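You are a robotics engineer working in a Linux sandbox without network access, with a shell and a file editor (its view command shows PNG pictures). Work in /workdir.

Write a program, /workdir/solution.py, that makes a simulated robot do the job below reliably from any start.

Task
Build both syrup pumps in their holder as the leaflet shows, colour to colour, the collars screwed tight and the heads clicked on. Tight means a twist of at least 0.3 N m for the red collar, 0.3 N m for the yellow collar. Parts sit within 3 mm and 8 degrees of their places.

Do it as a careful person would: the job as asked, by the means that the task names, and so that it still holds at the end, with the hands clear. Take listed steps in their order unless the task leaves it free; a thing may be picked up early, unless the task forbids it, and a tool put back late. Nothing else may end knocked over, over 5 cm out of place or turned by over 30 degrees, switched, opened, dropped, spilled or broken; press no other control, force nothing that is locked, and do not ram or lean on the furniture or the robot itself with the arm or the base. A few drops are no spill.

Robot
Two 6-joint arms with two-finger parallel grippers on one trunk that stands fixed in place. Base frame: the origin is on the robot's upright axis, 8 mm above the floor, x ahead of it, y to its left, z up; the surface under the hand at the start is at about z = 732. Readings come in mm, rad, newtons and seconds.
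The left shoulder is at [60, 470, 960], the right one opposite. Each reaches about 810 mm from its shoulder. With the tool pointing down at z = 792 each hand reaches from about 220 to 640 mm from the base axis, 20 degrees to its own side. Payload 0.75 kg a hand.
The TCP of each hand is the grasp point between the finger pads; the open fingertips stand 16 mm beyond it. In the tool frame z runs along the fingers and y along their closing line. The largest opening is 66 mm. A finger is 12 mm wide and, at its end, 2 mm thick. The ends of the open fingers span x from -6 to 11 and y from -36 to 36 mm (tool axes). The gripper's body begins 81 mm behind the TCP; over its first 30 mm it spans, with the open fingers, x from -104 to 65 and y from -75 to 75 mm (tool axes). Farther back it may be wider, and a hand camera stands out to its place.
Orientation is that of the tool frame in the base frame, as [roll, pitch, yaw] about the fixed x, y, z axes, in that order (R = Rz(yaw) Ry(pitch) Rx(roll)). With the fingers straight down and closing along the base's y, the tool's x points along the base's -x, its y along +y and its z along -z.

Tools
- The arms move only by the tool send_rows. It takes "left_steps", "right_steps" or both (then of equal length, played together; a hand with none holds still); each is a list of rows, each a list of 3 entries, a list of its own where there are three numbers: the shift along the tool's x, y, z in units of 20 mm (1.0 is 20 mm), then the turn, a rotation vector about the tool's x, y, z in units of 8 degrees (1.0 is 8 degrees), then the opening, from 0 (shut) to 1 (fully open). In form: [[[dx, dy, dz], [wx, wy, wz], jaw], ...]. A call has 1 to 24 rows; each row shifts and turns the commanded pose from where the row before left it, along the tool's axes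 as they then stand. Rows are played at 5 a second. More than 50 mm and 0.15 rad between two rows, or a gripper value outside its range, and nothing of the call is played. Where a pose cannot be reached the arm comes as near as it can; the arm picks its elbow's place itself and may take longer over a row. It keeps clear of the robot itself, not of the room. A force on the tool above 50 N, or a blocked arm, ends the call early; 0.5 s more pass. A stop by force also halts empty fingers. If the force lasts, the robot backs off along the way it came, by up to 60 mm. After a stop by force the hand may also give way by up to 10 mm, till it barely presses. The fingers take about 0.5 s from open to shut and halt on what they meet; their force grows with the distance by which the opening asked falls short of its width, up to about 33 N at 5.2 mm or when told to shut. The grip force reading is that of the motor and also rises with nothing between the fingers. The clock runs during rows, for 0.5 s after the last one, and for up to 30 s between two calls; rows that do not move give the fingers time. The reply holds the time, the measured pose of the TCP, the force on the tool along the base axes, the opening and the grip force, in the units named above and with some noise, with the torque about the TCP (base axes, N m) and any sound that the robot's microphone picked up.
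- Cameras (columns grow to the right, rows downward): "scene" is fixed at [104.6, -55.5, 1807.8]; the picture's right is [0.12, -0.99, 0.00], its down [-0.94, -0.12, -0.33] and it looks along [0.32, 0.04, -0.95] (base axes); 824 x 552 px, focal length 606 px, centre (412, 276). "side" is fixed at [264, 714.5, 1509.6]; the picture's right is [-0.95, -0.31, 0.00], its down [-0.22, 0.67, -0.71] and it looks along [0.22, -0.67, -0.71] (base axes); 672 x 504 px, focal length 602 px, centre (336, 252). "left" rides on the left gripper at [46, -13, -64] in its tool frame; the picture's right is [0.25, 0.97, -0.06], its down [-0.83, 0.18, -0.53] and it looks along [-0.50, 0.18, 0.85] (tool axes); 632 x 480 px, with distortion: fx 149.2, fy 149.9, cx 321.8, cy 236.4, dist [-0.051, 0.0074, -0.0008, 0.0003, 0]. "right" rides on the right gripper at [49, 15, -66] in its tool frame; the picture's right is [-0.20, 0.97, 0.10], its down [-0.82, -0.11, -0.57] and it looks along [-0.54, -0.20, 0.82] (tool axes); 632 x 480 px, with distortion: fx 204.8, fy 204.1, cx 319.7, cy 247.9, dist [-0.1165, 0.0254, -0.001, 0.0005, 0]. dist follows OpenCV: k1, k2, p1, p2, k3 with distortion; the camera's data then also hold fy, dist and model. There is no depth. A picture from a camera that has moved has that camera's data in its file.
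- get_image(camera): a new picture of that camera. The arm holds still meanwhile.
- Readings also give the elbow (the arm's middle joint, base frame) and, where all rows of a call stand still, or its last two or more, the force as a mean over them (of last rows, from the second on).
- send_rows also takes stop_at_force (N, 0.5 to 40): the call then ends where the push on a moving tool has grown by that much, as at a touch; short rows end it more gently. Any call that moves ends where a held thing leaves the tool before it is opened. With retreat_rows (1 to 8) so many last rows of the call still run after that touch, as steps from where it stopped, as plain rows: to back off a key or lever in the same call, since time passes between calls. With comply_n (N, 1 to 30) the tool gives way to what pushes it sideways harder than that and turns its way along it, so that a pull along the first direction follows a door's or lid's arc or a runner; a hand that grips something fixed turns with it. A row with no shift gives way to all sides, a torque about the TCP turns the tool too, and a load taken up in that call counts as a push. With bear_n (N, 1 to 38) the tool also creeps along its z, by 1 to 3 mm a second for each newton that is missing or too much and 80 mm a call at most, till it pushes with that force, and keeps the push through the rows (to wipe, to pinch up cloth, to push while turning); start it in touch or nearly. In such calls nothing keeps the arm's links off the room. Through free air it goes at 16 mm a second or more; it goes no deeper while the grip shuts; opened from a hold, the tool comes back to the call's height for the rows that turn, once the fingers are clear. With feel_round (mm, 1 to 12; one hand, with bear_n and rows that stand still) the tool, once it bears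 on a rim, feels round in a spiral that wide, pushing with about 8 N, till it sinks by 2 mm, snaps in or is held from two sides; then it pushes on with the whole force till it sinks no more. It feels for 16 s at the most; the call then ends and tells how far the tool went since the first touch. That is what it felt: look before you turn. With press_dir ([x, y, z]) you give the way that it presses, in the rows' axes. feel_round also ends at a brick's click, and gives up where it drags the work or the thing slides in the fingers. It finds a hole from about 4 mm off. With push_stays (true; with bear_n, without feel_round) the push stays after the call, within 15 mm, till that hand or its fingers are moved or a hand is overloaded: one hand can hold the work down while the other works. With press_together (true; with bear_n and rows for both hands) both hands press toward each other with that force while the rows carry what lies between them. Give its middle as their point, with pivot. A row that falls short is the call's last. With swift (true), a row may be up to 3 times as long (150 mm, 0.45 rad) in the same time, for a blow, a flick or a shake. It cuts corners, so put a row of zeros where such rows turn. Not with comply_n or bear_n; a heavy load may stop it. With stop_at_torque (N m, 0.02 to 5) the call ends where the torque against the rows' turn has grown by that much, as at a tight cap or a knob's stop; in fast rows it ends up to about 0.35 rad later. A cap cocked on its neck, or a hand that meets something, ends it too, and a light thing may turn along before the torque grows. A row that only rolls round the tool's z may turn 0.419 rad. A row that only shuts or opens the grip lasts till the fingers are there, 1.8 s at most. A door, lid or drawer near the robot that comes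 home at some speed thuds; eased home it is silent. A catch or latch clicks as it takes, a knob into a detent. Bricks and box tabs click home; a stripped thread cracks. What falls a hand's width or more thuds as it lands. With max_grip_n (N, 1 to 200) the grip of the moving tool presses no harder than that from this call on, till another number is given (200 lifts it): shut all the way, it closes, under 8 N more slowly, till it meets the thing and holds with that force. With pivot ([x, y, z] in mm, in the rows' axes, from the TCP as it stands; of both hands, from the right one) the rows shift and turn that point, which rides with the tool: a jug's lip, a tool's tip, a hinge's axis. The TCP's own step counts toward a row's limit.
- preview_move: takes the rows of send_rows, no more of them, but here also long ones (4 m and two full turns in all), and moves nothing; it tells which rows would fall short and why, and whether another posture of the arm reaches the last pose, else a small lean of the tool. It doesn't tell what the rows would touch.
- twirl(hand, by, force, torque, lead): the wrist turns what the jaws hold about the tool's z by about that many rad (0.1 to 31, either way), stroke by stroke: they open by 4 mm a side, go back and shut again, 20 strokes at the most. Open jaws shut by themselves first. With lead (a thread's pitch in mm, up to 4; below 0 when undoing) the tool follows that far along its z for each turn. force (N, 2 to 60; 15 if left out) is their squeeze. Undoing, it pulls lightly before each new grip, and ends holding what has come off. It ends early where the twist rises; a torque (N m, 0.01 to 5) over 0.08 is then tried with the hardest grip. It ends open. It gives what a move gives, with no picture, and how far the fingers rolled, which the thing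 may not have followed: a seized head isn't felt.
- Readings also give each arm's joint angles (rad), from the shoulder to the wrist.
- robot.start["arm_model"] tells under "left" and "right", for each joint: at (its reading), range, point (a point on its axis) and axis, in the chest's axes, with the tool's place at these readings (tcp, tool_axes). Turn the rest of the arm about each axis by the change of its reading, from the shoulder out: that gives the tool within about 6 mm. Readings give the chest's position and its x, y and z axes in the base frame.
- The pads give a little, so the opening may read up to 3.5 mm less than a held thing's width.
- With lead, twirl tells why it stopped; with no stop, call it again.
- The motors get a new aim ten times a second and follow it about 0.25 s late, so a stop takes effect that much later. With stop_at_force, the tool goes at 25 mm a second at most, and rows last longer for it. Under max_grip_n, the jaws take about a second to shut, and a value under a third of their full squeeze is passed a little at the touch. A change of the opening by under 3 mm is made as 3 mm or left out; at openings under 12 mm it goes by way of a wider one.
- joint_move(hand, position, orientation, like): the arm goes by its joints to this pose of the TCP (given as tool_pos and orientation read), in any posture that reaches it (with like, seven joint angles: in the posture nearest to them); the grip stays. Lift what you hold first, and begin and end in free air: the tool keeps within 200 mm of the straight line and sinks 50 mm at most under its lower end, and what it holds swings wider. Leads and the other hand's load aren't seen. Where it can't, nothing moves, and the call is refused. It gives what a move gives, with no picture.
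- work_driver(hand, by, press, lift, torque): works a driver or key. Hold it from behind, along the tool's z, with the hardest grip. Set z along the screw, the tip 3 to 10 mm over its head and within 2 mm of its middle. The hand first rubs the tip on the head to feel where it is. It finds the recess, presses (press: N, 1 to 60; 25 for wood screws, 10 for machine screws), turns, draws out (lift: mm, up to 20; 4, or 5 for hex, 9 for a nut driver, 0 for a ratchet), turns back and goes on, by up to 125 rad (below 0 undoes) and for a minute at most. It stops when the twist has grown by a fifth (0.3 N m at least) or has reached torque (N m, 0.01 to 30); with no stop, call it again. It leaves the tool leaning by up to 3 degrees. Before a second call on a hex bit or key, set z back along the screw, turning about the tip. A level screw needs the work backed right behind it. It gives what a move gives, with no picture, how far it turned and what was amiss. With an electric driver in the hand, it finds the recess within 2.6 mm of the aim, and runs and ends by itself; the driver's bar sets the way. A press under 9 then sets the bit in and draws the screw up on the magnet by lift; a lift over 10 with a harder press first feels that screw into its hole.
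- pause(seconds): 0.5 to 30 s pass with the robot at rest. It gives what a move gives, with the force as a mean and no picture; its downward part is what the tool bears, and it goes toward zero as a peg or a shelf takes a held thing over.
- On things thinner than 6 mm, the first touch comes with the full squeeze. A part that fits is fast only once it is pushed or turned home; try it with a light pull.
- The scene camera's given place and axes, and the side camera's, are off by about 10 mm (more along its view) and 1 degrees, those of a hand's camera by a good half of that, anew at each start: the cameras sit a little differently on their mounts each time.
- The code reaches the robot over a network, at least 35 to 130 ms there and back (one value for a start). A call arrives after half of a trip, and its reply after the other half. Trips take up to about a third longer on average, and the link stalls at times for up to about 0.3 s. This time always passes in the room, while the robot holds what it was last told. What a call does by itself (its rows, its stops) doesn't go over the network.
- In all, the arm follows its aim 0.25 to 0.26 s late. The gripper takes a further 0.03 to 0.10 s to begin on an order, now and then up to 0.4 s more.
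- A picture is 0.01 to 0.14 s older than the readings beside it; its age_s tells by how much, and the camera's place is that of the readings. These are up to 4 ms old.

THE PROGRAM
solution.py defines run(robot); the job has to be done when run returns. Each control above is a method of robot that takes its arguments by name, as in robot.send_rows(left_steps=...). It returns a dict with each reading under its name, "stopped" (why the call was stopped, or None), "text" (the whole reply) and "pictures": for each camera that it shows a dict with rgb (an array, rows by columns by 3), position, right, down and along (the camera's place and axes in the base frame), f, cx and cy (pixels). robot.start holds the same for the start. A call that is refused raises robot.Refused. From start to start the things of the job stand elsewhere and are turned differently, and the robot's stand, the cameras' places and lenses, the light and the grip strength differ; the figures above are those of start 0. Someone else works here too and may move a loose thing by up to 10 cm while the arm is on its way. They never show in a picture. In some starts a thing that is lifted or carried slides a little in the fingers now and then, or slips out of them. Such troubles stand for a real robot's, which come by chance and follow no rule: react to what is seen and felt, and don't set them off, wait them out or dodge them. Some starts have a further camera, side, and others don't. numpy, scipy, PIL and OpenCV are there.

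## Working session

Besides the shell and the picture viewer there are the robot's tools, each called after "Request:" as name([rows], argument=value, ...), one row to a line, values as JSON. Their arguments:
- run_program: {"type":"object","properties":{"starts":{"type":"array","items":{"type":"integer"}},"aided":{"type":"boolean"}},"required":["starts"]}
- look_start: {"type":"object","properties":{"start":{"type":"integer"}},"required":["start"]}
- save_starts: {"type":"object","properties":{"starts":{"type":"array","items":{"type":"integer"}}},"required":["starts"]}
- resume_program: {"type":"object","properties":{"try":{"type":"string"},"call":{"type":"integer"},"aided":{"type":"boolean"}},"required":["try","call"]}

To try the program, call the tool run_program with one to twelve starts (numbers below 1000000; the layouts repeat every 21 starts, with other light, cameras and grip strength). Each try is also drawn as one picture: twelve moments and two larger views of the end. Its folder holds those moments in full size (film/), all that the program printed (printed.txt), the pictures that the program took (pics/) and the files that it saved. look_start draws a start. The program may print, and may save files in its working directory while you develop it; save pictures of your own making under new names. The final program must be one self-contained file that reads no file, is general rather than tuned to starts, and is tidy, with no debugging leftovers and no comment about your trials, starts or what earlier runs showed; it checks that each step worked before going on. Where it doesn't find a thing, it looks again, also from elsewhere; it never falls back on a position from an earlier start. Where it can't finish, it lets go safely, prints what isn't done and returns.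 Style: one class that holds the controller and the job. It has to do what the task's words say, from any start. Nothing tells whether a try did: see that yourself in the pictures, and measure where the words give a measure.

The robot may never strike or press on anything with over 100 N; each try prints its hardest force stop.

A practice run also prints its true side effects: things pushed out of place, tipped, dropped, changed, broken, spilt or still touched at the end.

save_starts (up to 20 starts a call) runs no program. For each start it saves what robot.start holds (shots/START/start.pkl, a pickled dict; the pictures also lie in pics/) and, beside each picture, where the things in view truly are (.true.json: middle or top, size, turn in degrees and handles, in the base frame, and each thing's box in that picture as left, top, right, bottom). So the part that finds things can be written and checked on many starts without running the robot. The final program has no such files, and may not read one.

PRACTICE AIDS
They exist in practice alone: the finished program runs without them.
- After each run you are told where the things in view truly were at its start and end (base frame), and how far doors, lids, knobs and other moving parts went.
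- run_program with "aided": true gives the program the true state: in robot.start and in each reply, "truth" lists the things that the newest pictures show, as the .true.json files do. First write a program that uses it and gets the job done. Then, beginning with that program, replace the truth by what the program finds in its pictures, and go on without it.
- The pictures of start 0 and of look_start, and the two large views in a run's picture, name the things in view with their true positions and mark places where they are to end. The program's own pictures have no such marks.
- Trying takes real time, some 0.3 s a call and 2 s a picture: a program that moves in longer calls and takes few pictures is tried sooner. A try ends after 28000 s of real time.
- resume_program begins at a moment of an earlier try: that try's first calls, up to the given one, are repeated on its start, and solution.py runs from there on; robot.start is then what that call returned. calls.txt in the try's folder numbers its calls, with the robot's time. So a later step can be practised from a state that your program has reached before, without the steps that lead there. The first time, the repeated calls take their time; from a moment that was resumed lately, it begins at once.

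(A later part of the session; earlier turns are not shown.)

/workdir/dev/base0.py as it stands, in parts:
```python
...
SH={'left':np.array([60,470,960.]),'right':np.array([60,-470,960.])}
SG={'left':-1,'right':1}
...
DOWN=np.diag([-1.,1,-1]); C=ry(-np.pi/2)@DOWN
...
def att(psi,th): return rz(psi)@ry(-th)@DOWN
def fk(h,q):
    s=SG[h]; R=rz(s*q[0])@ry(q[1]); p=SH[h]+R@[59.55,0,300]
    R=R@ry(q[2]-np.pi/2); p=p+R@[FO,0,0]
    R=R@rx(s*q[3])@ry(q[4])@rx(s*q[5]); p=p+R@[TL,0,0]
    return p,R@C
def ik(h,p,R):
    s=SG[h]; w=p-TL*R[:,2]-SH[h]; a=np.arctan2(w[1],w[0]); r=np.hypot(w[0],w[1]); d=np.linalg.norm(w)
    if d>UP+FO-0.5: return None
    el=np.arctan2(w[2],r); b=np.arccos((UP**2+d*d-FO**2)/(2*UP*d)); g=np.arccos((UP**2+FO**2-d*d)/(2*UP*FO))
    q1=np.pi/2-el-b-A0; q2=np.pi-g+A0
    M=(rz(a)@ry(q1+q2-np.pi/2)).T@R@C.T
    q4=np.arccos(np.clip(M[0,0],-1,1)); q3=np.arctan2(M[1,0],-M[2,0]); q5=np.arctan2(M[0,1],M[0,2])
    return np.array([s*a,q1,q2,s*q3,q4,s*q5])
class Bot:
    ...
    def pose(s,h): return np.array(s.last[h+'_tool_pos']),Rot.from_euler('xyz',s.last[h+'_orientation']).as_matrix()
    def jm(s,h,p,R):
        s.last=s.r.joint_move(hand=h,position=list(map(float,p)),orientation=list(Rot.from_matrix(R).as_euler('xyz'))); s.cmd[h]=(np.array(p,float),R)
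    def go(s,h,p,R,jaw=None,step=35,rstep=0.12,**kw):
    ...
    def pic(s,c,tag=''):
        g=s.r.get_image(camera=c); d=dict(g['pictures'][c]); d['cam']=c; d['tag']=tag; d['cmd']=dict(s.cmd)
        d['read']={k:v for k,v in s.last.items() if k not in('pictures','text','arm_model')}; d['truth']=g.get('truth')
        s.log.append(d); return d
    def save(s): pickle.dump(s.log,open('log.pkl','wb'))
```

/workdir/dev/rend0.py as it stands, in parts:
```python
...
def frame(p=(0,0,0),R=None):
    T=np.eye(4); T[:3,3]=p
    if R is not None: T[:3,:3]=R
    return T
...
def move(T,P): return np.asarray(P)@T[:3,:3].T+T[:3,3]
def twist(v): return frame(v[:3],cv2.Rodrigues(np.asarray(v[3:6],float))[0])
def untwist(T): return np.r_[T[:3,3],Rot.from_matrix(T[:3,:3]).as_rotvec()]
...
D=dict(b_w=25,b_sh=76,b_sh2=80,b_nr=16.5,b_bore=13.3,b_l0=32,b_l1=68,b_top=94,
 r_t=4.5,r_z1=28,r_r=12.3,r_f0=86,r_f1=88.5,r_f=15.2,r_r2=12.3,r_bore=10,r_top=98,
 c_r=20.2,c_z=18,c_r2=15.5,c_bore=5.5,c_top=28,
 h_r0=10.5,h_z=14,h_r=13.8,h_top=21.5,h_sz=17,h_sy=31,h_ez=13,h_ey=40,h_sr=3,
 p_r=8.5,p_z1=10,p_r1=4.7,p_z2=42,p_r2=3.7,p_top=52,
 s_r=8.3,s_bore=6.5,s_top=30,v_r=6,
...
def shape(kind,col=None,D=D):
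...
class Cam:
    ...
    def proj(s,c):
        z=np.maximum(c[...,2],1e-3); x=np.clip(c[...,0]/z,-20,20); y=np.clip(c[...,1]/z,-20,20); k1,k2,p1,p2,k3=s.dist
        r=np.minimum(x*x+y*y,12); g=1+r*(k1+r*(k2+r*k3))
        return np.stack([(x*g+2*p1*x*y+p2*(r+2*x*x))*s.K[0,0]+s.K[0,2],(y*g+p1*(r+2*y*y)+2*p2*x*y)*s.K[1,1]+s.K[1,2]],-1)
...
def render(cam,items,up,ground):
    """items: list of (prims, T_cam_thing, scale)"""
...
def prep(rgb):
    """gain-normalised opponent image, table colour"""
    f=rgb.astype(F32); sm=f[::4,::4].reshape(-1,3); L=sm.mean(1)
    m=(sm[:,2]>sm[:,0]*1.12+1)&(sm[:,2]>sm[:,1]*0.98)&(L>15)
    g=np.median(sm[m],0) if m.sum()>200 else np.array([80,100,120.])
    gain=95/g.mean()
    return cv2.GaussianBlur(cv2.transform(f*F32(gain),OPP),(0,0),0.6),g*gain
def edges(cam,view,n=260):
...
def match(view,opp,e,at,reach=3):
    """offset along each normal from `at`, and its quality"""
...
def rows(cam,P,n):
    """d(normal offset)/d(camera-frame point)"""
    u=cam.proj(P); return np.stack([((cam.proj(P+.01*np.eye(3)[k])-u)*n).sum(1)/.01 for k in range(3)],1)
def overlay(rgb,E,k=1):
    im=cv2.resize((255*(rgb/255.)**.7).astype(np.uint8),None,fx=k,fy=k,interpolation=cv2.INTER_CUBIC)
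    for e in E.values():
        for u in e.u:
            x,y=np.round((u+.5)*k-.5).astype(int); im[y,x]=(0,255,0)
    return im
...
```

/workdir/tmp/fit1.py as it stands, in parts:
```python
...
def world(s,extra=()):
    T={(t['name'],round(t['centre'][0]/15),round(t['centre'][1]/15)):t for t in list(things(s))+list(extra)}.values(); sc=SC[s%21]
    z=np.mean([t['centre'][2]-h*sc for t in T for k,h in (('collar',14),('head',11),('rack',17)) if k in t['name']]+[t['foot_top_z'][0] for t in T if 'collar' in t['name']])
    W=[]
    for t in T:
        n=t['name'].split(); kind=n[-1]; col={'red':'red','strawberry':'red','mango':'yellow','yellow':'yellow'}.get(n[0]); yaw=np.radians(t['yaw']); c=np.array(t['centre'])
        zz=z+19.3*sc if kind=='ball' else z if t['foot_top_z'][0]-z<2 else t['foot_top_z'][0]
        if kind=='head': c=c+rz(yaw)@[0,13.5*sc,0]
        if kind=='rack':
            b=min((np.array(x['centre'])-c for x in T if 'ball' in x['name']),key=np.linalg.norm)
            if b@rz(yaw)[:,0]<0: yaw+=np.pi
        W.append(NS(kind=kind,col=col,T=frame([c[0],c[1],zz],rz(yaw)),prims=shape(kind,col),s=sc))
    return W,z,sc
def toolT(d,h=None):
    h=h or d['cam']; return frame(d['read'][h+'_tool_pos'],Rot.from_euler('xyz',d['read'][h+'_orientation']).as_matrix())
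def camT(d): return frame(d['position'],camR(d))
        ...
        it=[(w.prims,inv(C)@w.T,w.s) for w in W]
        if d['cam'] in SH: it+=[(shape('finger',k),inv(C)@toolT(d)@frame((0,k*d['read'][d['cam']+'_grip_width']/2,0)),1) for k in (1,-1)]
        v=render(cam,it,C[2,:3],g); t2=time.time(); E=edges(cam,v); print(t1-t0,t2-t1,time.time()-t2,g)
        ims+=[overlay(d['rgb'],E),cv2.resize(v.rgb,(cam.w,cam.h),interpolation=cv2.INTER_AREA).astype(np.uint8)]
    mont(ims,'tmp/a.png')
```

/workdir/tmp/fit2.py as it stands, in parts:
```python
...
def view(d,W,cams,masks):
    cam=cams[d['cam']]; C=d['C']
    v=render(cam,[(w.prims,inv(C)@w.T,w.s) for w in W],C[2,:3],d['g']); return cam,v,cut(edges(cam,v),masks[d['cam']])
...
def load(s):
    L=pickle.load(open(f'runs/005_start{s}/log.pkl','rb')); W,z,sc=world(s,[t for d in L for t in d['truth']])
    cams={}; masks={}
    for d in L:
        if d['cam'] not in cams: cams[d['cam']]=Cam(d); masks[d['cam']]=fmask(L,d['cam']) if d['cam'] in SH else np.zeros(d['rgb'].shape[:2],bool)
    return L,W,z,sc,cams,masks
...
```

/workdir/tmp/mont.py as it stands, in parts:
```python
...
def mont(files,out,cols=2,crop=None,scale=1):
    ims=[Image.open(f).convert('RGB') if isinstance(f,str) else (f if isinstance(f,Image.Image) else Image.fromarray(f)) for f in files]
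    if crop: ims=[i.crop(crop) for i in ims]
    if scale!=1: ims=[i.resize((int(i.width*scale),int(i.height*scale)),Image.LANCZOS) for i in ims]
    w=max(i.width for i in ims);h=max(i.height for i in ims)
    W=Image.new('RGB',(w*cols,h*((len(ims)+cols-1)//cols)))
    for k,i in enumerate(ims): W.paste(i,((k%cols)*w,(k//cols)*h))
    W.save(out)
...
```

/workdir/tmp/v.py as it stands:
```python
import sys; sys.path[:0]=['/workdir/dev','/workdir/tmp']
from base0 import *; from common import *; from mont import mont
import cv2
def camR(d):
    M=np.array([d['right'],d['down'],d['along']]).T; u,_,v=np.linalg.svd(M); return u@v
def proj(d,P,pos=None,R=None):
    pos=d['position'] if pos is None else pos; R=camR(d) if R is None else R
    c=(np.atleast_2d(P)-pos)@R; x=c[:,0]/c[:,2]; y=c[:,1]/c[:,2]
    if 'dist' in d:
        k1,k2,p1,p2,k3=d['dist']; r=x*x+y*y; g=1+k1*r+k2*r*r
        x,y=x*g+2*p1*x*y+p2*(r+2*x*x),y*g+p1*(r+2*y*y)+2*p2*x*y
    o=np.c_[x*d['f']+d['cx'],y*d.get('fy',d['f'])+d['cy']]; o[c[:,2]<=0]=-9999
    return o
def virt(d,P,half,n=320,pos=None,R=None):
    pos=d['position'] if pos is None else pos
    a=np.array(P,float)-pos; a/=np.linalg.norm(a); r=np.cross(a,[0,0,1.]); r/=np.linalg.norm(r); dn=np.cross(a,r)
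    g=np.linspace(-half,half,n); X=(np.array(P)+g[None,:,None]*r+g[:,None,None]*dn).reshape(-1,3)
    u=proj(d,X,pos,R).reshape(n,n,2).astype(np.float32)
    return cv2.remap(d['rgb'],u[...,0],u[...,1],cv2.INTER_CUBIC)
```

```bash
cd /workdir && sed -i "s/        zz=z+19.3/        if shape(kind,col) is None: print('other',t); continue\n        zz=z+19.3/" tmp/fit1.py && time python3 tmp/fit2.py 2>&1 | cut -c1-1100
```

```text
other {'name': 'leaflet', 'centre': [780.0, 135.0, 871.0], 'size': [429.0, 197.0, 271.0], 'yaw': -80.0, 'tilt': 0, 'foot_top_z': [736.0, 1006.0]}
18 holder (array([-2., -2.]), 0.5692973732948303) [5.3376e+02 3.4160e+01 7.3565e+02 0.0000e+00 0.0000e+00 7.0000e-02] scene err [ 1.030e+00  5.610e+00  8.628e+00  5.000e-03  4.000e-03 -7.000e-03]
[(14, 14, 0.4), (15, 15, 0.4), (11, 11, 0.5), (8, 9, 0.4), (10, 12, 0.5), (12, 14, 0.5), (4, 4, 0.5), (10, 10, 0.5), (11, 12, 0.5), (11, 11, 0.4), (11, 11, 0.5), (11, 12, 0.5), (2, 2, 0.6), (6, 6, 0.5), (10, 10, 0.5), (14, 15, 0.5), (0, 0, 0.0), (12, 13, 0.5), (10, 11, 0.5), (5, 5, 0.5), (10, 10, 0.5), (11, 11, 0.4), (9, 9, 0.5), (6, 6, 0.5), (14, 15, 0.4), (12, 12, 0.5), (4, 4, 0.5), (10, 11, 0.5), (13, 14, 0.5), (9, 10, 0.5), (5, 5, 0.5), (9, 10, 0.5), (12, 13, 0.5), (11, 11, 0.5), (11, 11, 0.5), (4, 4, 0.4), (13, 14, 0.5), (11, 12, 0.4), (8, 10, 0.4), (13, 13, 0.5), (13, 13, 0.5), (5, 5, 0.3), (2, 3, 0.4), (13, 13, 0.5), (6, 6, 0.4), (5, 5, 0.4), (4, 5, 0.5), (11, 11, 0.5), (11, 12, 0.5), (10, 10, 0.4), (10, 10, 0.5), (12, 13, 0.5), (10, 11, 0.4), (6, 6, 0.5), (7, 7, 0.4), (10, 11, 0.5), (3, 3, 0.5), (8, 9, 0.4), (13, 14, 0.5), (5, 6, 0.5), (9, 9, 0.5), (9, 10, 0.4), (11, 13, 0.4), (11, 12, 0.5), (13, 13, 0.5), (11, 11, 0.5)]
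other {'name': 'leaflet', 'centre': [821.0, 93.0, 871.0], 'size': [418.0, 192.0, 264.0], 'yaw': -90.0, 'tilt': 0, 'foot_top_z': [739.0, 1003.0]}
10 holder (array([-6.,  2.]), 0.5647568702697754) [ 4.9817e+02  4.2530e+01  7.3900e+02  0.0000e+00  0.0000e+00 -3.0000e-02] scene err [ 7.142e+00 -7.560e-01 -6.297e+00 -4.000e-03 -1.700e-02  9.000e-03]
[(14, 14, 0.3), (14, 14, 0.4), (9, 9, 0.5), (10, 10, 0.5), (6, 8, 0.5), (12, 13, 0.4), (3, 3, 0.3), (9, 9, 0.4), (7, 7, 0.5), (12, 12, 0.5), (13, 13, 0.4), (13, 13, 0.5), (1, 1, 0.6), (7, 7, 0.5), (7, 7, 0.5), (13, 13, 0.5), (1, 1, 0.2), (13, 13, 0.4), (12, 12, 0.5), (3, 3, 0.3), (12, 12, 0.4), (10, 12, 0.4), (11, 11, 0.4), (3, 3, 0.4), (12, 13, 0.4), (7, 7, 0.5), (3, 3, 0.3), (7, 7, 0.5), (12, 12, 0.5), (6, 7, 0.4), (3, 3, 0.3), (12, 12, 0.5), (11, 11, 0.5), (11, 11, 0.5), (10, 11, 0.4), (3, 3, 0.5), (10, 11, 0.5), (14, 14, 0.5), (11, 12, 0.5), (13, 13, 0.5), (10, 11, 0.5), (5, 5, 0.5), (2, 2, 0.4), (12, 13, 0.5), (6, 7, 0.4), (7, 7, 0.4), (8, 8, 0.5), (8, 9, 0.4), (7, 8, 0.5), (10, 10, 0.5), (12, 12, 0.5), (13, 13, 0.4), (12, 13, 0.5), (4, 4, 0.5), (4, 5, 0.4), (12, 13, 0.5), (2, 2, 0.5), (11, 13, 0.4), (13, 14, 0.5), (6, 6, 0.5), (3, 4, 0.4), (6, 8, 0.5), (14, 14, 0.5), (11, 12, 0.4), (13, 13, 0.4), (10, 10, 0.4)]
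other {'name': 'leaflet', 'centre': [842.0, -25.0, 873.0], 'size': [404.0, 185.0, 255.0], 'yaw': -91.0, 'tilt': 0, 'foot_top_z': [745.0, 1000.0]}
1 holder (array([ 13., -10.]), 0.639485776424408) [ 5.1495e+02 -3.2560e+01  7.4501e+02  0.0000e+00  0.0000e+00 -1.0000e-01] scene err [-9.40e-01  4.75e-01 -7.25e+00 -0.00e+00 -6.00e-03  9.00e-03]
[(14, 14, 0.3), (15, 15, 0.4), (8, 8, 0.5), (7, 8, 0.4), (8, 8, 0.4), (11, 11, 0.5), (3, 3, 0.4), (7, 7, 0.5), (7, 7, 0.5), (11, 11, 0.4), (14, 14, 0.4), (8, 8, 0.5), (2, 2, 0.2), (6, 6, 0.4), (6, 6, 0.6), (9, 10, 0.5), (0, 0, 0.0), (8, 8, 0.5), (12, 12, 0.5), (3, 3, 0.4), (8, 9, 0.5), (12, 12, 0.4), (10, 10, 0.4), (3, 3, 0.4), (12, 12, 0.4), (7, 7, 0.5), (2, 3, 0.4), (8, 8, 0.5), (8, 9, 0.5), (6, 6, 0.4), (3, 3, 0.4), (9, 9, 0.4), (8, 9, 0.5), (11, 11, 0.5), (10, 10, 0.5), (4, 4, 0.5), (10, 10, 0.5), (11, 11, 0.4), (12, 12, 0.5), (11, 12, 0.5), (7, 8, 0.5), (5, 6, 0.5), (4, 4, 0.4), (10, 10, 0.5), (8, 9, 0.5), (7, 7, 0.5), (5, 5, 0.4), (13, 13, 0.5), (8, 8, 0.5), (7, 7, 0.6), (9, 9, 0.5), (11, 11, 0.5), (10, 10, 0.5), (5, 6, 0.4), (7, 7, 0.4), (12, 12, 0.5), (4, 4, 0.5), (12, 12, 0.5), (12, 12, 0.5), (8, 8, 0.5), (8, 8, 0.5), (8, 9, 0.5), (11, 11, 0.5), (11, 11, 0.5), (13, 13, 0.4), (12, 12, 0.5)]
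real	1m21.379s
user	1m15.981s
sys	0m2.925s
```

```bash
cd /workdir && cat > tmp/fit3.py <<'E'
from fit2 import *
def disp(p,p2,X):
    x=move(inv(p.at),X)
    if p.form=='tube':
        rho=np.hypot(x[:,0],x[:,1])+1e-6; dr=np.where(abs(rho-p.bore)<abs(rho-p.r),p2.bore-p.bore,p2.r-p.r); f=(x[:,2]-p.z0)/(p.z1-p.z0)
        y=x.copy(); y[:,:2]*=(1+dr/rho)[:,None]; y[:,2]=p2.z0+f*(p2.z1-p2.z0)
    elif p.form=='ball': y=x*p2.r/p.r
    else:
        V=p.box; dV=p2.box-V; i,j=np.triu_indices(len(V),1); ab=V[j]-V[i]; L=(ab*ab).sum(1)+1e-9
        t=np.clip(((x[:,None]-V[i])*ab).sum(2)/L,0,1); dd=np.linalg.norm(x[:,None]-V[i]-t[...,None]*ab,axis=2); k=dd.argmin(1); t=t[np.arange(len(x)),k][:,None]
        y=x+dV[i[k]]*(1-t)+dV[j[k]]*t
    return move(p2.at,y)-X
PRE=dict(bottle='b_',barrel='r_',collar='c_',head='h_',plunger='p_',spring='s_',ball='v_',rack='k_',holder='o_')
def dimJ(w,keys,X,prim,D):
    out=np.zeros((len(X),3,len(keys)))
    for n,k in enumerate(keys):
        if not k.startswith(PRE[w.kind]): continue
        if (w.kind,w.col,k) not in CACHE: CACHE[w.kind,w.col,k]=shape(w.kind,w.col,{**D,k:D[k]+.1})
        P2=CACHE[w.kind,w.col,k]
        for j in np.unique(prim):
            p,p2=w.prims[j],P2[j]
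            if np.allclose(p.box,p2.box) and np.allclose(p.at,p2.at) and getattr(p,'bore',0)==getattr(p2,'bore',0): continue
            m=prim==j; out[m,:,n]=disp(p,p2,X[m])/.1
    return out
CACHE={}
if __name__=='__main__':
  data={s:pickle.load(open(f'tmp/fit{s}.pkl','rb')) for s in (18,10,1)}
  CAMS={s:{c:Cam([d for d in data[s][0] if d['cam']==c][0]) for c in ('left','right','scene','side')} for s in data}
  keys=[k for k in D if k[0]!='f']; D0=dict(D); fixed={'b_top','r_top','c_top','p_top','v_r','k_x','k_y','b_w'}
  for it in range(4):
    CACHE.clear(); N=len(keys)+1; idx={}
    for s,(L,W,z,sc,masks) in data.items():
        for i,w in enumerate(W):
            idx[s,i]=N; N+=4; w.prims=shape(w.kind,w.col,D)
            if not hasattr(w,'T0'): w.T0=w.T.copy()
    H=np.zeros((N,N)); b=np.zeros(N); back=[]
    for n,k in enumerate(keys): w=1e4 if k in fixed else .5; H[n,n]+=w; b[n]+=w*(D0[k]-D[k])
    H[len(keys),len(keys)]=1
    for s,(L,W,z,sc,masks) in data.items():
        for i,w in enumerate(W):
            sg=np.array([.3,.3,.3 if w.kind=='ball' else .05,.006]) if w.kind!='holder' else np.array([20,20,.05,.1]); k=slice(idx[s,i],idx[s,i]+4)
            H[k,k]+=np.diag(4/sg**2); b[k]+=4*np.r_[w.T0[:3,3]-w.T[:3,3],untwist(inv(w.T)@w.T0)[5]]/sg**2
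        for d in L:
            if d.get('n',0)<5: continue
            opp,_=prep(d['rgb']); cam,v,E=view(d,W,CAMS[s],masks); Js=[];rs=[];ws=[]
            for i,e in E.items():
                if i not in d['use']: continue
                w=W[i]; off,q=match(v,opp,e,e.u,4 if it<2 else 2.5); a=rows(cam,e.P,e.n); J=np.zeros((len(q),N+6)); J[:,N:]=-np.c_[a,np.cross(e.P,a)]
                aw=a@d['C'][:3,:3].T; Pw=move(d['C'],e.P); J[:,idx[s,i]:idx[s,i]+4]=np.c_[aw,np.cross(Pw-w.T[:3,3],aw)[:,2]]
                J[:,:len(keys)]=np.einsum('ni,nik->nk',aw@w.T[:3,:3]*sc,dimJ(w,keys,move(inv(w.T),Pw)/sc,e.prim,D))
                J[:,len(keys)]=-np.tanh(e.g[:,0]/15)
                Js.append(J); rs.append(off); ws.append(q*min(e.length/4,60)/len(q)/(1+(off/(1.5 if it<2 else .8))**2))
            J=np.vstack(Js); r=np.concatenate(rs); w=np.concatenate(ws); A=J.T@(J*w[:,None]); g=J.T@(w*r); Ci=np.linalg.inv(A[N:,N:]+np.diag([.002]*3+[50]*3))
            H+=A[:N,:N]-A[:N,N:]@Ci@A[N:,:N]; b+=g[:N]-A[:N,N:]@Ci@g[N:]; back.append((d,Ci,A[N:,:N].copy(),g[N:])); d['rms']=np.sqrt((w*r*r).sum()/w.sum()); d['cov']=Ci
    x=np.linalg.solve(H,b)
    for d,Ci,A,g in back: d['C']=d['C']@twist(Ci@(g-A@x))
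    for n,k in enumerate(keys): D[k]+=x[n]
    for (s,i),n in idx.items(): w=data[s][1][i]; w.T=frame(w.T[:3,3]+x[n:n+3],rz(x[n+3])@w.T[:3,:3])
    print(it,np.mean([d['rms'] for d,*_ in back]),'bloom',x[len(keys)])
  print({k:round(float(D[k]),1) for k in keys}); pickle.dump(D,open('tmp/D.pkl','wb'))
  for s in data: pickle.dump(data[s],open(f'tmp/fitb{s}.pkl','wb')); print(np.std([w.T[:3,3]-w.T0[:3,3] for w in data[s][1][:-1]],0))
E
time python3 tmp/fit3.py
```

```text
0 0.6749357090491054 bloom 0.06905065608704274
1 0.5145832954390264 bloom 0.05465474111166888
2 0.3570789868298674 bloom 0.06173349355198617
3 0.34735429855089883 bloom 0.07037212961190835
{'b_w': 24.9, 'b_sh': 75.6, 'b_sh2': 78.4, 'b_nr': 15.9, 'b_bore': 12.7, 'b_l0': 34.4, 'b_l1': 73.1, 'b_top': 94.0, 'r_t': 3.9, 'r_z1': 35.3, 'r_r': 11.7, 'r_f0': 86.2, 'r_f1': 88.2, 'r_f': 15.5, 'r_r2': 12.0, 'r_bore': 9.8, 'r_top': 98.0, 'c_r': 20.1, 'c_z': 17.3, 'c_r2': 15.5, 'c_bore': 5.2, 'c_top': 28.0, 'h_r0': 10.5, 'h_z': 13.8, 'h_r': 14.0, 'h_top': 20.2, 'h_sz': 15.6, 'h_sy': 32.5, 'h_ez': 10.4, 'h_ey': 38.8, 'h_sr': 3.5, 'p_r': 8.3, 'p_z1': 12.4, 'p_r1': 4.9, 'p_z2': 42.3, 'p_r2': 3.5, 'p_top': 52.0, 's_r': 7.7, 's_bore': 6.8, 's_top': 29.3, 'v_r': 6.0, 'k_x': 115.0, 'k_y': 35.0, 'k_z': 9.6, 'o_x': 94.1, 'o_y': 39.6, 'o_z': 3.3, 'o_tx': 115.9, 'o_ty': 11.7, 'o_tz': 2.0, 'o_c': 49.9, 'o_in': 26.0, 'o_out': 29.3, 'o_top': 35.2, 'o_lip': 29.6, 'o_lz': 31.6, 'o_l0': 8.2, 'o_l1': 28.9, 'o_lw': 26.7}
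[0.28546669 0.21886519 0.00998074]
[0.29320798 0.20554621 0.01295395]
[0.14380889 0.21967783 0.02216648]
real	1m8.166s
user	2m9.191s
sys	0m0.990s
```

```bash
cd /workdir && export OPENBLAS_NUM_THREADS=1 && cat > tmp/fit4.py <<'E'
from fit2 import *
from scipy.optimize import least_squares
np.set_printoptions(precision=2,suppress=True,linewidth=200)
def chain(h,q):
    s=SG[h]; R=rz(s*q[0]); p=SH[h]; ax=[s*R[:,2],R[:,1]]; pt=[p,p]; R=R@ry(q[1]); p=p+R@[59.55,0,300]; ax.append(R[:,1]); pt.append(p)
    R=R@ry(q[2]-np.pi/2); p=p+R@[FO,0,0]; ax.append(s*R[:,0]); R=R@rx(s*q[3]); ax.append(R[:,1]); R=R@ry(q[4]); ax.append(s*R[:,0]); pt+=[p]*3; R=R@rx(s*q[5])
    return np.array(ax),np.array(pt),frame(p+R@[TL,0,0],R@C)
def grav(h,q):
    ax,pt,T=chain(h,q); M=[(0.8,(pt[1]+pt[2])/2*0+pt[1]+.7*(pt[2]-pt[1]),1),(0.85,pt[2]+.6*(pt[3]-pt[2]),2),(0.7,move(T,[-8,0,-110]),5)]
    return np.array([sum(np.cross(c-pt[j],[0,0,-9.81*m])@ax[j] for m,c,k in M if k>=j)/1000 for j in range(6)])
def get(s,h):
    L=pickle.load(open(f'tmp/fitb{s}.pkl','rb'))[0]; O=[]
    for d in L:
        if d['cam']==h and d.get('n',0)>=6:
            T=toolT(d); q=ik(h,T[:3,3],T[:3,:3]); qc=ik(h,*d['cmd'][h]); O.append(NS(q=q,e=qc-q,M=inv(T)@camT(d),C=d['C'],T=T,tau=grav(h,q),cov=d['cov']))
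    return O
def fit(O,h,feat,n,verbose=True,tag='',base=False):
    def res(x):
        r=[]
        for o in O:
            T=chain(h,o.q+feat(o,x[12:]))[2]; B=frame(SH[h])@twist(x[6:12]*[1,1,1,.01,.01,.01]*base)@frame(-SH[h])
            r.append(untwist(inv(B@T@twist(x[:6]*[1,1,1,.01,.01,.01]))@o.C@inv(o.M))*[1,1,1,57.3*3,57.3*3,57.3*3])
        return np.r_[np.ravel(r),x*.02]
    f=least_squares(res,np.zeros(12+n),loss='soft_l1'); r=f.fun[:len(O)*6].reshape(-1,6)/[1,1,1,3,3,3]
    print('  ',tag,'rms',r.std(0),'|',f.x[:6] if verbose else '',f.x[12-6*base:] if verbose else ''); return r
if __name__=='__main__':
  for s in (18,10,1):
    for h in SH:
        O=get(s,h); print(s,h,len(O),'meas sd',np.sqrt(np.median([np.diag(o.cov) for o in O],0))*.5*[1,1,1,57,57,57])
        fit(O,h,lambda o,x:0,0,tag='A')
        fit(O,h,lambda o,x:np.r_[x[:5],0]*.01,5,tag='B')
        fit(O,h,lambda o,x:(np.r_[x[:5],0]+np.r_[0,x[5:10]]*o.tau)*.01,10,tag='C')
        fit(O,h,lambda o,x:(np.r_[x[:5],0]+np.r_[0,x[5:10]]*o.tau+x[10:16]*(o.q-[0,0,1.5,0,1.5,0]))*.01,16,tag='D')
E
time python3 tmp/fit4.py
```

```text
18 left 26 meas sd [0.18 0.2  0.11 0.04 0.03 0.02]
   A rms [1.07 1.3  0.88 0.65 1.08 0.26] | [-0.09  3.84  9.27 -0.87 -1.53  1.69] []
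   B rms [0.35 0.34 0.5  0.08 0.09 0.04] | [ 0.55  4.61  8.11  0.35 -0.04  0.07] [ 1.12 -0.18  0.72 -2.38 -1.61]
   C rms [0.33 0.34 0.4  0.08 0.1  0.04] | [ 0.59  4.61  8.19  0.36 -0.    0.06] [ 1.12 -0.57  1.26 -2.39 -1.63  0.05 -0.15 -0.2  -0.17 -1.75]
   D rms [0.31 0.35 0.36 0.08 0.09 0.04] | [0.65 4.64 8.53 0.36 0.03 0.07] [ 1.05 -1.21  0.91 -2.39 -1.56  0.17 -0.07 -0.95 -0.65  0.35  0.11 -0.56  0.07 -0.46 -0.27  0.03]
18 right 25 meas sd [0.25 0.26 0.14 0.04 0.04 0.03]
   A rms [1.3  2.02 1.18 0.69 1.27 0.45] | [-1.58  9.99  0.65  2.    1.46 -9.44] []
   B rms [0.62 0.66 1.02 0.12 0.08 0.05] | [-0.63  9.68 -1.44  0.04  0.72 -7.24] [ 1.38  0.16  0.49 -3.01 -1.66]
   C rms [0.56 0.61 0.98 0.11 0.1  0.06] | [-0.63  9.54 -1.37  0.06  0.73 -7.24] [ 1.39 -0.15  1.14 -2.98 -1.6   0.04 -0.18  0.28 -0.71  4.4 ]
   D rms [0.54 0.46 0.92 0.11 0.09 0.08] | [-0.73  9.5   0.    0.06  0.74 -7.27] [ 1.16 -1.61  0.43 -2.98 -1.2   0.28 -0.04 -0.38 -0.74 -1.32  0.36 -0.92  0.3  -0.49 -0.09 -0.04]
10 left 25 meas sd [0.22 0.21 0.14 0.04 0.04 0.03]
   A rms [0.92 1.18 1.17 0.94 1.41 0.39] | [ 1.37  0.02 -1.15  2.05 -0.63 -6.91] []
   B rms [0.43 0.54 0.73 0.09 0.11 0.04] | [ 1.41  0.29 -1.44 -0.11 -0.57 -4.94] [-1.23 -0.52  0.98  3.46 -1.16]
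   C rms [0.43 0.49 0.54 0.11 0.11 0.05] | [ 1.39  0.25 -1.45 -0.06 -0.5  -4.96] [-1.23 -1.01 -0.17  3.42 -1.27  0.06  0.37 -0.26 -0.9   0.98]
   D rms [0.3  0.3  0.51 0.1  0.12 0.06] | [ 1.45  0.12 -1.24 -0.06 -0.37 -4.93] [-1.43 -1.01  2.74  3.42 -1.52  0.08 -0.45 -2.87 -1.52 -1.11  0.29 -0.66 -0.85 -1.37 -1.08  0.03]
10 right 25 meas sd [0.22 0.19 0.11 0.03 0.03 0.02]
   A rms [2.91 4.41 3.22 1.48 2.96 1.19] | [-1.42 -0.48 -2.8  -6.53 -2.85 -0.84] []
   B rms [1.61 1.14 0.82 0.14 0.1  0.15] | [-4.66  0.06 -0.13 -0.78 -0.52 -6.16] [-3.62  0.39 -1.19  7.81  3.86]
   C rms [1.48 1.04 0.58 0.16 0.14 0.09] | [-4.04  0.35 -1.29 -0.82 -0.33 -6.2 ] [-3.61  1.36 -1.03  7.76  3.45 -0.1  -0.04 -2.76  0.44 -3.91]
   D rms [1.36 1.04 0.48 0.16 0.12 0.11] | [-3.87  0.37 -2.9  -0.77 -0.45 -6.25] [-3.24  2.14 -1.79  7.85  3.31 -0.21  0.21  1.63  0.96 -4.28 -0.55  0.69  0.33  2.49  0.84 -0.09]
1 left 25 meas sd [0.2  0.24 0.13 0.04 0.04 0.03]
   A rms [0.6  0.53 0.55 0.27 0.36 0.1 ] | [ 1.12 -2.65 -0.78  0.29 -0.85 -6.05] []
   B rms [0.36 0.35 0.54 0.08 0.06 0.05] | [ 1.37 -2.63  0.51 -0.14 -1.21 -5.68] [-0.24  0.28 -0.89  0.73  1.05]
   C rms [0.36 0.34 0.55 0.08 0.06 0.04] | [ 1.29 -2.64  0.65 -0.15 -1.24 -5.68] [-0.25  0.3  -1.24  0.74  1.1  -0.    0.09  0.41  0.09 -1.7 ]
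   D rms [0.31 0.3  0.51 0.08 0.06 0.06] | [ 1.15 -2.65  0.68 -0.15 -1.26 -5.67] [-0.36  1.61 -2.89  0.74  1.12 -0.28  0.58  0.95 -0.13  0.83  0.17  1.51  0.14  0.38  0.06  0.05]
1 right 26 meas sd [0.18 0.17 0.09 0.03 0.03 0.02]
   A rms [0.68 0.62 0.66 0.14 0.11 0.11] | [-1.41 -4.47  2.66  0.05  0.79  1.48] []
   B rms [0.45 0.39 0.46 0.09 0.11 0.05] | [-0.76 -4.79  3.75 -0.04  0.63  1.79] [ 0.24  0.21 -0.75 -0.28  0.72]
   C rms [0.42 0.34 0.47 0.09 0.1  0.03] | [-0.99 -4.81  4.06 -0.02  0.52  1.8 ] [ 0.23  0.25 -1.42 -0.27  0.87 -0.01  0.18  1.27 -0.03 -0.49]
   D rms [0.37 0.31 0.47 0.09 0.1  0.03] | [-0.9  -4.79  3.62 -0.03  0.55  1.8 ] [ 0.28  1.16 -1.01 -0.27  0.69 -0.18  0.09  0.23  0.12  0.27 -0.07  0.67 -0.23 -0.53  0.02  0.01]
real	0m18.337s
user	0m18.108s
sys	0m0.152s
```

```bash
cd /workdir && export OPENBLAS_NUM_THREADS=1 && cat > tmp/fit5.py <<'E'
from fit4 import *
def chain2(h,q,g):
    s=SG[h]; T=frame(SH[h]+g[0:3])@twist(np.r_[0,0,0,g[3:5]*.01,0])@frame(R=rz(s*q[0]))@frame([g[5],g[6],0],rx(g[7]*.01)@ry(q[1]))@frame([59.55,0,300+g[8]],ry(q[2]-np.pi/2))
    return T@frame([300+g[9],0,0],rz(g[10]*.01)@rx(s*q[3]))@frame([0,g[11],g[12]],ry(q[4]))@frame([0,g[13],g[14]],rx(s*q[5]))@frame([TL,0,0],C)
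def fit2(O,h,sel,tag,sag=False,show=False):
    def res(x):
        r=[]; g=np.zeros(15); g[sel]=x[15:]
        for o in O:
            T=chain2(h,o.q+.01*(np.r_[x[6:11],0]+sag*np.r_[0,x[11:15],0]*o.tau),g)
            E=untwist(inv(T@twist(x[:6]*[1,1,1,.01,.01,.01]))@o.C@inv(o.M)); Rr=rz(SG[h]*o.q[0]).T@T[:3,:3]
            r.append(np.r_[Rr@E[:3],Rr@E[3:]*57.3*3])
        return np.r_[np.ravel(r),x*.05]
    f=least_squares(res,np.zeros(15+len(sel)),loss='soft_l1'); r=f.fun[:len(O)*6].reshape(-1,6)/[1,1,1,3,3,3]
    print('  ',tag,'rms',r.std(0),'|',f.x[:6],f.x[6:11],f.x[11:15] if sag else '',f.x[15:])
    if show: print(np.corrcoef(r.T,np.array([o.e for o in O]).T)[:6,6:])
for s,h in ((10,'right'),(18,'right'),(10,'left'),(1,'left')):
    O=get(s,h); print(s,h)
    fit2(O,h,[0,1,2],'base',show=s==1); fit2(O,h,[0,1,2],'base+sag',True); fit2(O,h,[8,9],'len'); fit2(O,h,list(range(15)),'all')
print(np.array([o.e for o in O]).std(0)*1000,np.array([o.e for o in O]).mean(0)*1000)
E
time python3 tmp/fit5.py
```

```text
10 right
   base rms [0.27 0.24 0.25 0.1  0.07 0.06] | [-3.94  2.27 -1.7  -0.53 -0.68 -5.27] [-2.53 -0.45  0.72  7.94  2.95]  [ 7.87 -3.12  0.17]
   base+sag rms [0.25 0.23 0.27 0.08 0.05 0.05] | [-3.79  2.26 -2.59 -0.53 -0.56 -5.26] [-2.52 -0.64  1.41  7.95  3.08] [ 0.02 -0.23 -0.95 -0.48] [ 7.87 -3.08 -1.3 ]
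   len rms [1.63 1.08 0.37 0.13 0.11 0.14] | [-4.13 -0.04  0.77 -0.72 -0.64 -6.15] [-3.61 -0.03 -0.74  7.8   4.01]  [0.81 1.73]
   all rms [0.26 0.23 0.18 0.04 0.07 0.05] | [-3.94  2.27 -1.58 -0.6  -0.52 -5.2 ] [-2.47  0.15  0.63  8.18  2.83]  [ 7.95 -2.97 -0.53  0.28 -0.5  -0.78 -1.15 -0.21  0.56  0.25  0.07  0.2   0.32  0.2  -0.35]
18 right
   base rms [0.36 0.51 0.94 0.08 0.07 0.07] | [-0.56  9.1   0.12 -0.05  0.75 -7.61] [ 0.99  0.59  0.18 -3.02 -1.86]  [-2.65  0.97  2.6 ]
   base+sag rms [0.34 0.5  0.95 0.08 0.07 0.07] | [-0.55  9.1   0.07 -0.04  0.75 -7.6 ] [ 1.    0.67  0.53 -3.02 -1.83] [-0.   -0.11 -0.02  0.01] [-2.69  0.91  2.56]
   len rms [0.67 0.62 0.91 0.09 0.1  0.07] | [-0.51  9.68 -0.89  0.04  0.73 -7.25] [ 1.38  0.3   0.41 -2.99 -1.73]  [ 0.94 -0.73]
   all rms [0.26 0.36 0.33 0.09 0.06 0.06] | [-0.51  9.16  0.76 -0.23  0.68 -7.65] [ 0.98  0.33  0.17 -2.72 -1.63]  [-3.35  0.61  1.68 -0.41 -0.25  1.02 -1.77 -0.04  0.78  0.07  0.01  0.66 -0.09  0.66 -0.18]
10 left
   base rms [0.35 0.25 0.49 0.1  0.09 0.04] | [ 0.98  0.12 -0.91 -0.12 -0.51 -5.  ] [-1.17  0.04  0.48  3.47 -1.33]  [-1.39  1.56  1.6 ]
   base+sag rms [0.33 0.23 0.48 0.1  0.09 0.04] | [ 1.06  0.1  -1.48 -0.1  -0.44 -5.03] [-1.15 -0.27  0.74  3.45 -1.24] [ 0.03 -0.08 -0.59 -0.08] [-1.21  1.53  0.42]
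   len rms [0.33 0.42 0.5  0.1  0.09 0.04] | [ 1.22  0.12 -1.72 -0.1  -0.47 -4.95] [-1.24 -0.07  0.36  3.44 -1.16]  [-0.44 -1.7 ]
   all rms [0.28 0.22 0.31 0.06 0.09 0.02] | [ 1.07  0.06 -1.48 -0.04 -0.39 -4.97] [-1.14  0.87  0.23  3.75 -1.41]  [-0.81  1.32  2.61 -0.08 -0.71 -2.31 -0.23 -0.01 -0.4   1.36  0.    0.38 -0.57  0.38 -0.05]
1 left
   base rms [0.24 0.35 0.56 0.06 0.08 0.04] | [ 1.24 -2.64  0.07 -0.14 -1.18 -5.66] [-0.28  0.35 -1.2   0.72  1.25]  [-0.57  0.14 -1.06]
[[ 0.16 -0.05 -0.02 -0.14  0.01  0.29]
 [-0.23 -0.3   0.22 -0.26 -0.23 -0.11]
 [ 0.43  0.11 -0.27 -0.09  0.01  0.48]
 [-0.07  0.2  -0.1  -0.09  0.3  -0.12]
 [ 0.2   0.07 -0.34  0.09  0.32  0.31]
 [ 0.41  0.23 -0.27  0.05  0.18  0.16]]
   base+sag rms [0.25 0.34 0.56 0.06 0.08 0.04] | [ 1.22 -2.63  0.19 -0.15 -1.19 -5.65] [-0.29  0.51 -0.99  0.73  1.23] [-0.01 -0.07  0.07  0.08] [-0.7   0.21 -0.72]
   len rms [0.25 0.41 0.55 0.06 0.08 0.04] | [ 1.33 -2.65  0.18 -0.14 -1.21 -5.68] [-0.24  0.25 -0.85  0.73  1.05]  [-0.39  0.21]
   all rms [0.24 0.23 0.36 0.05 0.07 0.04] | [ 1.16 -2.57 -0.17 -0.23 -1.24 -5.73] [-0.17  0.32 -1.52  0.61  1.31]  [-1.22  0.39  0.07 -0.01  0.44 -0.48 -0.65  0.03  0.1   1.25  0.06  0.6  -0.74  0.6  -0.61]
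[ 3.33  9.7  11.87  2.43  7.31  4.02] [ -0.63 -13.59  -8.4    2.68   5.3   -2.33]
real	0m16.178s
user	0m15.724s
sys	0m0.100s
```

```bash
cd /workdir && export OPENBLAS_NUM_THREADS=1 && cat > tmp/fit6.py <<'E'
from fit4 import *
import fit3
from fit3 import dimJ,CACHE
fit3.PRE['finger']='f_'
D.update(f_x0=-2,f_x1=7,f_bx0=-26,f_bx1=30,f_bout=27)
sets=[]
for s in (18,10,1):
    L=pickle.load(open(f'tmp/fitb{s}.pkl','rb'))[0]
    for h in SH:
        O=get(s,h)
        def res(x): return np.r_[np.ravel([untwist(inv(frame(x[11:14])@chain(h,o.q+x[5:11]*.01)[2]@twist(np.r_[x[:3],x[3:5]*.01,0]))@o.C@inv(o.M))*[1,1,1,170,170,170] for o in O]),x*.05]
        x=least_squares(res,np.zeros(14),loss='soft_l1').x; M=twist(np.r_[x[:3],x[3:5]*.01,0])@O[0].M
        ds=[d for d in L if d['cam']==h]; sets.append(NS(M=M,M0=M.copy(),ds=ds[:3]+ds[3:12:3],h=h,cam=Cam(ds[0]))); print(s,h,untwist(inv(O[0].M)@M)*[1,1,1,57,57,57],O[0].M[:3,3])
keys=[k for k in D if k[0]=='f']; D0=dict(D)
for it in range(8):
    CACHE.clear(); N=len(keys)+6*len(sets); H=np.zeros((N,N)); b=np.zeros(N); ims=[]
    for n,k in enumerate(keys): H[n,n]+=.1; b[n]+=.1*(D0[k]-D[k])
    for m,S in enumerate(sets):
        k=slice(len(keys)+6*m,len(keys)+6*m+6); wt=np.array([1,1,1,2e4,2e4,2e4])*8; H[k,k]+=np.diag(wt); b[k]+=wt*untwist(inv(S.M)@S.M0)
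        for d in S.ds:
            opp,g=prep(d['rgb']); W=[NS(kind='finger',col=c,prims=shape('finger',c,D),T=frame((0,c*d['read'][S.h+'_grip_width']/2,0))) for c in (1,-1)]
            v=render(S.cam,[(w.prims,inv(S.M)@w.T,1) for w in W],camT(d)[2,:3],g); E=edges(S.cam,v,900)
            for i,e in E.items():
                w=W[i]; off,q=match(v,opp,e,e.u,9 if it<3 else 3); a=rows(S.cam,e.P,e.n); X=move(inv(w.T)@S.M,e.P); J=np.zeros((len(q),N)); J[:,k]=-np.c_[a,np.cross(e.P,a)]
                J[:,:len(keys)]=np.einsum('ni,nik->nk',a@S.M[:3,:3].T,dimJ(w,keys,X,e.prim,D)); ww=.1*q*(X[:,2]>-25)*(np.abs(e.g[:,0])>10)/(1+(off/(5 if it<3 else 1))**2)
                H+=J.T@(J*ww[:,None]); b+=J.T@(ww*off)
            if d is S.ds[1]:
                u=S.cam.proj(move(inv(S.M),[0,0,0])).astype(int); ims.append(overlay(d['rgb'],E,2)[2*u[1]-150:2*u[1]+170,2*u[0]-250:2*u[0]+250])
    x=np.linalg.solve(H,b)
    for n,k in enumerate(keys): D[k]+=x[n]
    for m,S in enumerate(sets): S.M=S.M@twist(x[len(keys)+6*m:][:6])
print({k:round(float(D[k]),1) for k in keys})
for S in sets: print(untwist(S.M@inv(S.M0))*[1,1,1,57,57,57])
mont(ims,'tmp/a.png',3)
E
time python3 tmp/fit6.py
```

```text
18 left [ 5.36 -3.85  8.15  0.06 -0.18 -0.12] [ 46.85 -16.34 -61.55]
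18 right [ 9.12  0.23 -0.39  0.42 -0.03 -0.04] [ 57.73   7.37 -65.67]
10 left [ 0.39 -0.49 -1.31 -0.3  -0.03  0.  ] [ 54.22 -17.16 -66.58]
10 right [ 2.66  3.16  0.7  -0.29  0.31  0.24] [ 58.35   7.36 -67.22]
1 left [-2.13 -2.52 -1.13 -0.67 -0.07 -0.03] [ 48.45 -15.65 -66.59]
1 right [-4.26  0.55  4.06  0.39 -0.04 -0.05] [ 49.32  14.31 -65.05]
{'f_z': 15.8, 'f_x0': -1.5, 'f_x1': 8.5, 'f_t': 1.7, 'f_in': 0.0, 'f_bx0': -25.1, 'f_bx1': 21.5, 'f_bin': 6.5, 'f_bout': 31.0}
[ 0.15 -0.24 -0.53  0.03 -0.06 -0.05]
[-0.1  -0.3   0.48  0.05  0.07 -0.1 ]
[ 0.19 -0.08 -0.53  0.    0.03  0.05]
[-0.09 -0.46  0.48  0.01  0.08  0.07]
[-0.16  0.32  0.01 -0.15  0.02  0.28]
[ 0.06  0.07  0.02  0.03 -0.11  0.25]
real	0m59.151s
user	0m58.227s
sys	0m0.605s
```

View /workdir/tmp/a.png

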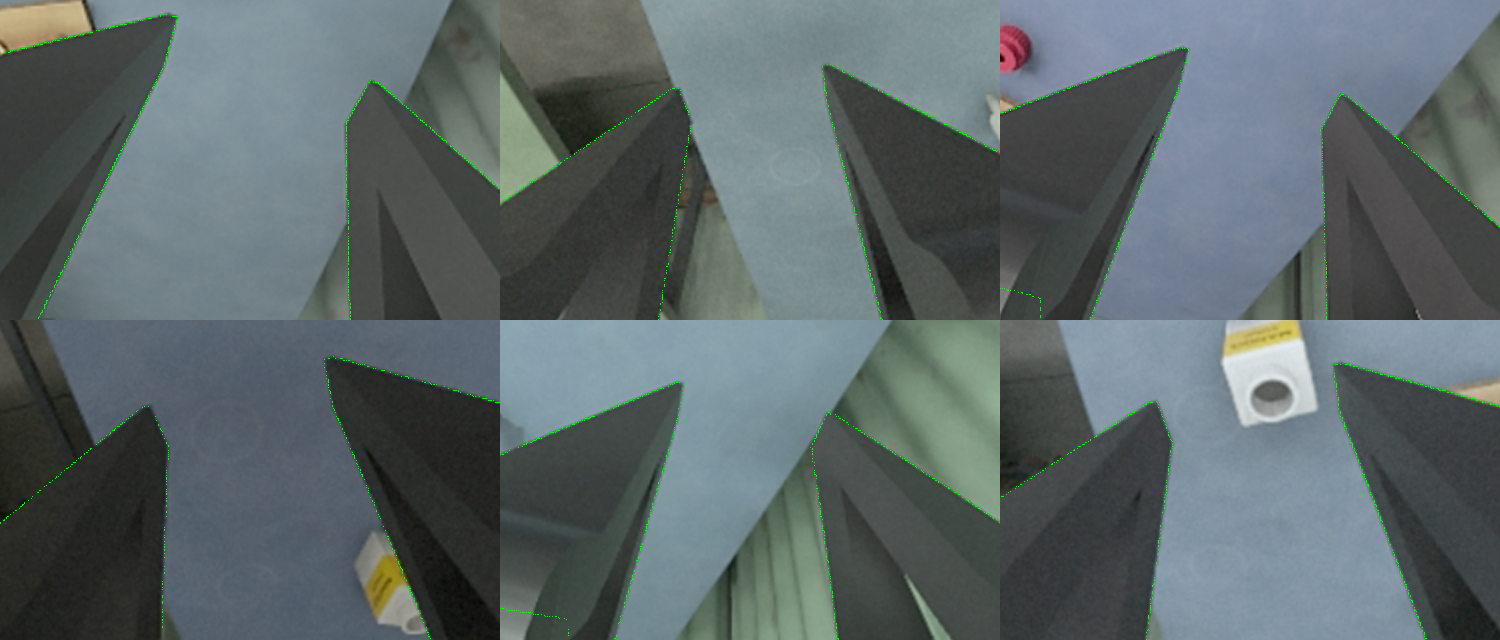

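```bash
cd /workdir
cat > solution.py <<'E'
import sys,os; sys.path.insert(0,'/workdir/dev')
from base0 import *
def run(robot):
    b=Bot(robot); rad=np.radians
    try:
        for h in SH: b.jm(h,[240,-530*SG[h],1060],DOWN)
        b.go(h,*b.cmd[h])
        b.pic('scene'); b.pic('side')
        for h in SH:
            sy=-SG[h]
            for k,(x,y,z,ps,th,j) in enumerate([(400,400,1000,0,15,1),(480,480,970,70,0,.6),(500,300,970,10,30,1),(450,250,970,-90,0,.3),(440,100,970,-40,35,1),(400,60,960,-100,15,1),(400,250,980,-160,-25,1),(330,150,960,10,-5,1)]):
                b.go(h,[x,sy*y,z],att(sy*rad(ps),rad(th)),jaw=j); b.go(h,*b.cmd[h]); b.pic(h,'survey')
            if os.getcwd().endswith(('42','43','44')):
                F=[]; rng=np.random.default_rng(1)
                for p,R in (([470,sy*60,950],att(-sy*.7,.45)),([330,sy*330,930],att(-sy*.3,.1))):
                    b.go(h,p,R); q0=ik(h,np.array(p,float),R)
                    for a in list(range(0,36,4))+list(range(36,-36,-4))+list(range(-36,0,4))+[30,0,-30,0,20,-20,25,-25]:
                        q=q0+a*1e-3*np.array([.5,1,-1,.5,.7,.5]); b.go(h,*fk(h,q)); F.append((q,ik(h,*b.pose(h)),b.last[h+'_joint angles'],b.last[h+'_contact_force'],b.last[h+'_wrist_torque']))
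                pickle.dump(F,open(f'fric_{h}.pkl','wb'))
            b.go(h,[240,-530*SG[h],1060],DOWN)
    finally: b.save()
E
df -h /workdir | tail -1
```

```text
/dev/vda        252G  2.4G   79G   3% /
```

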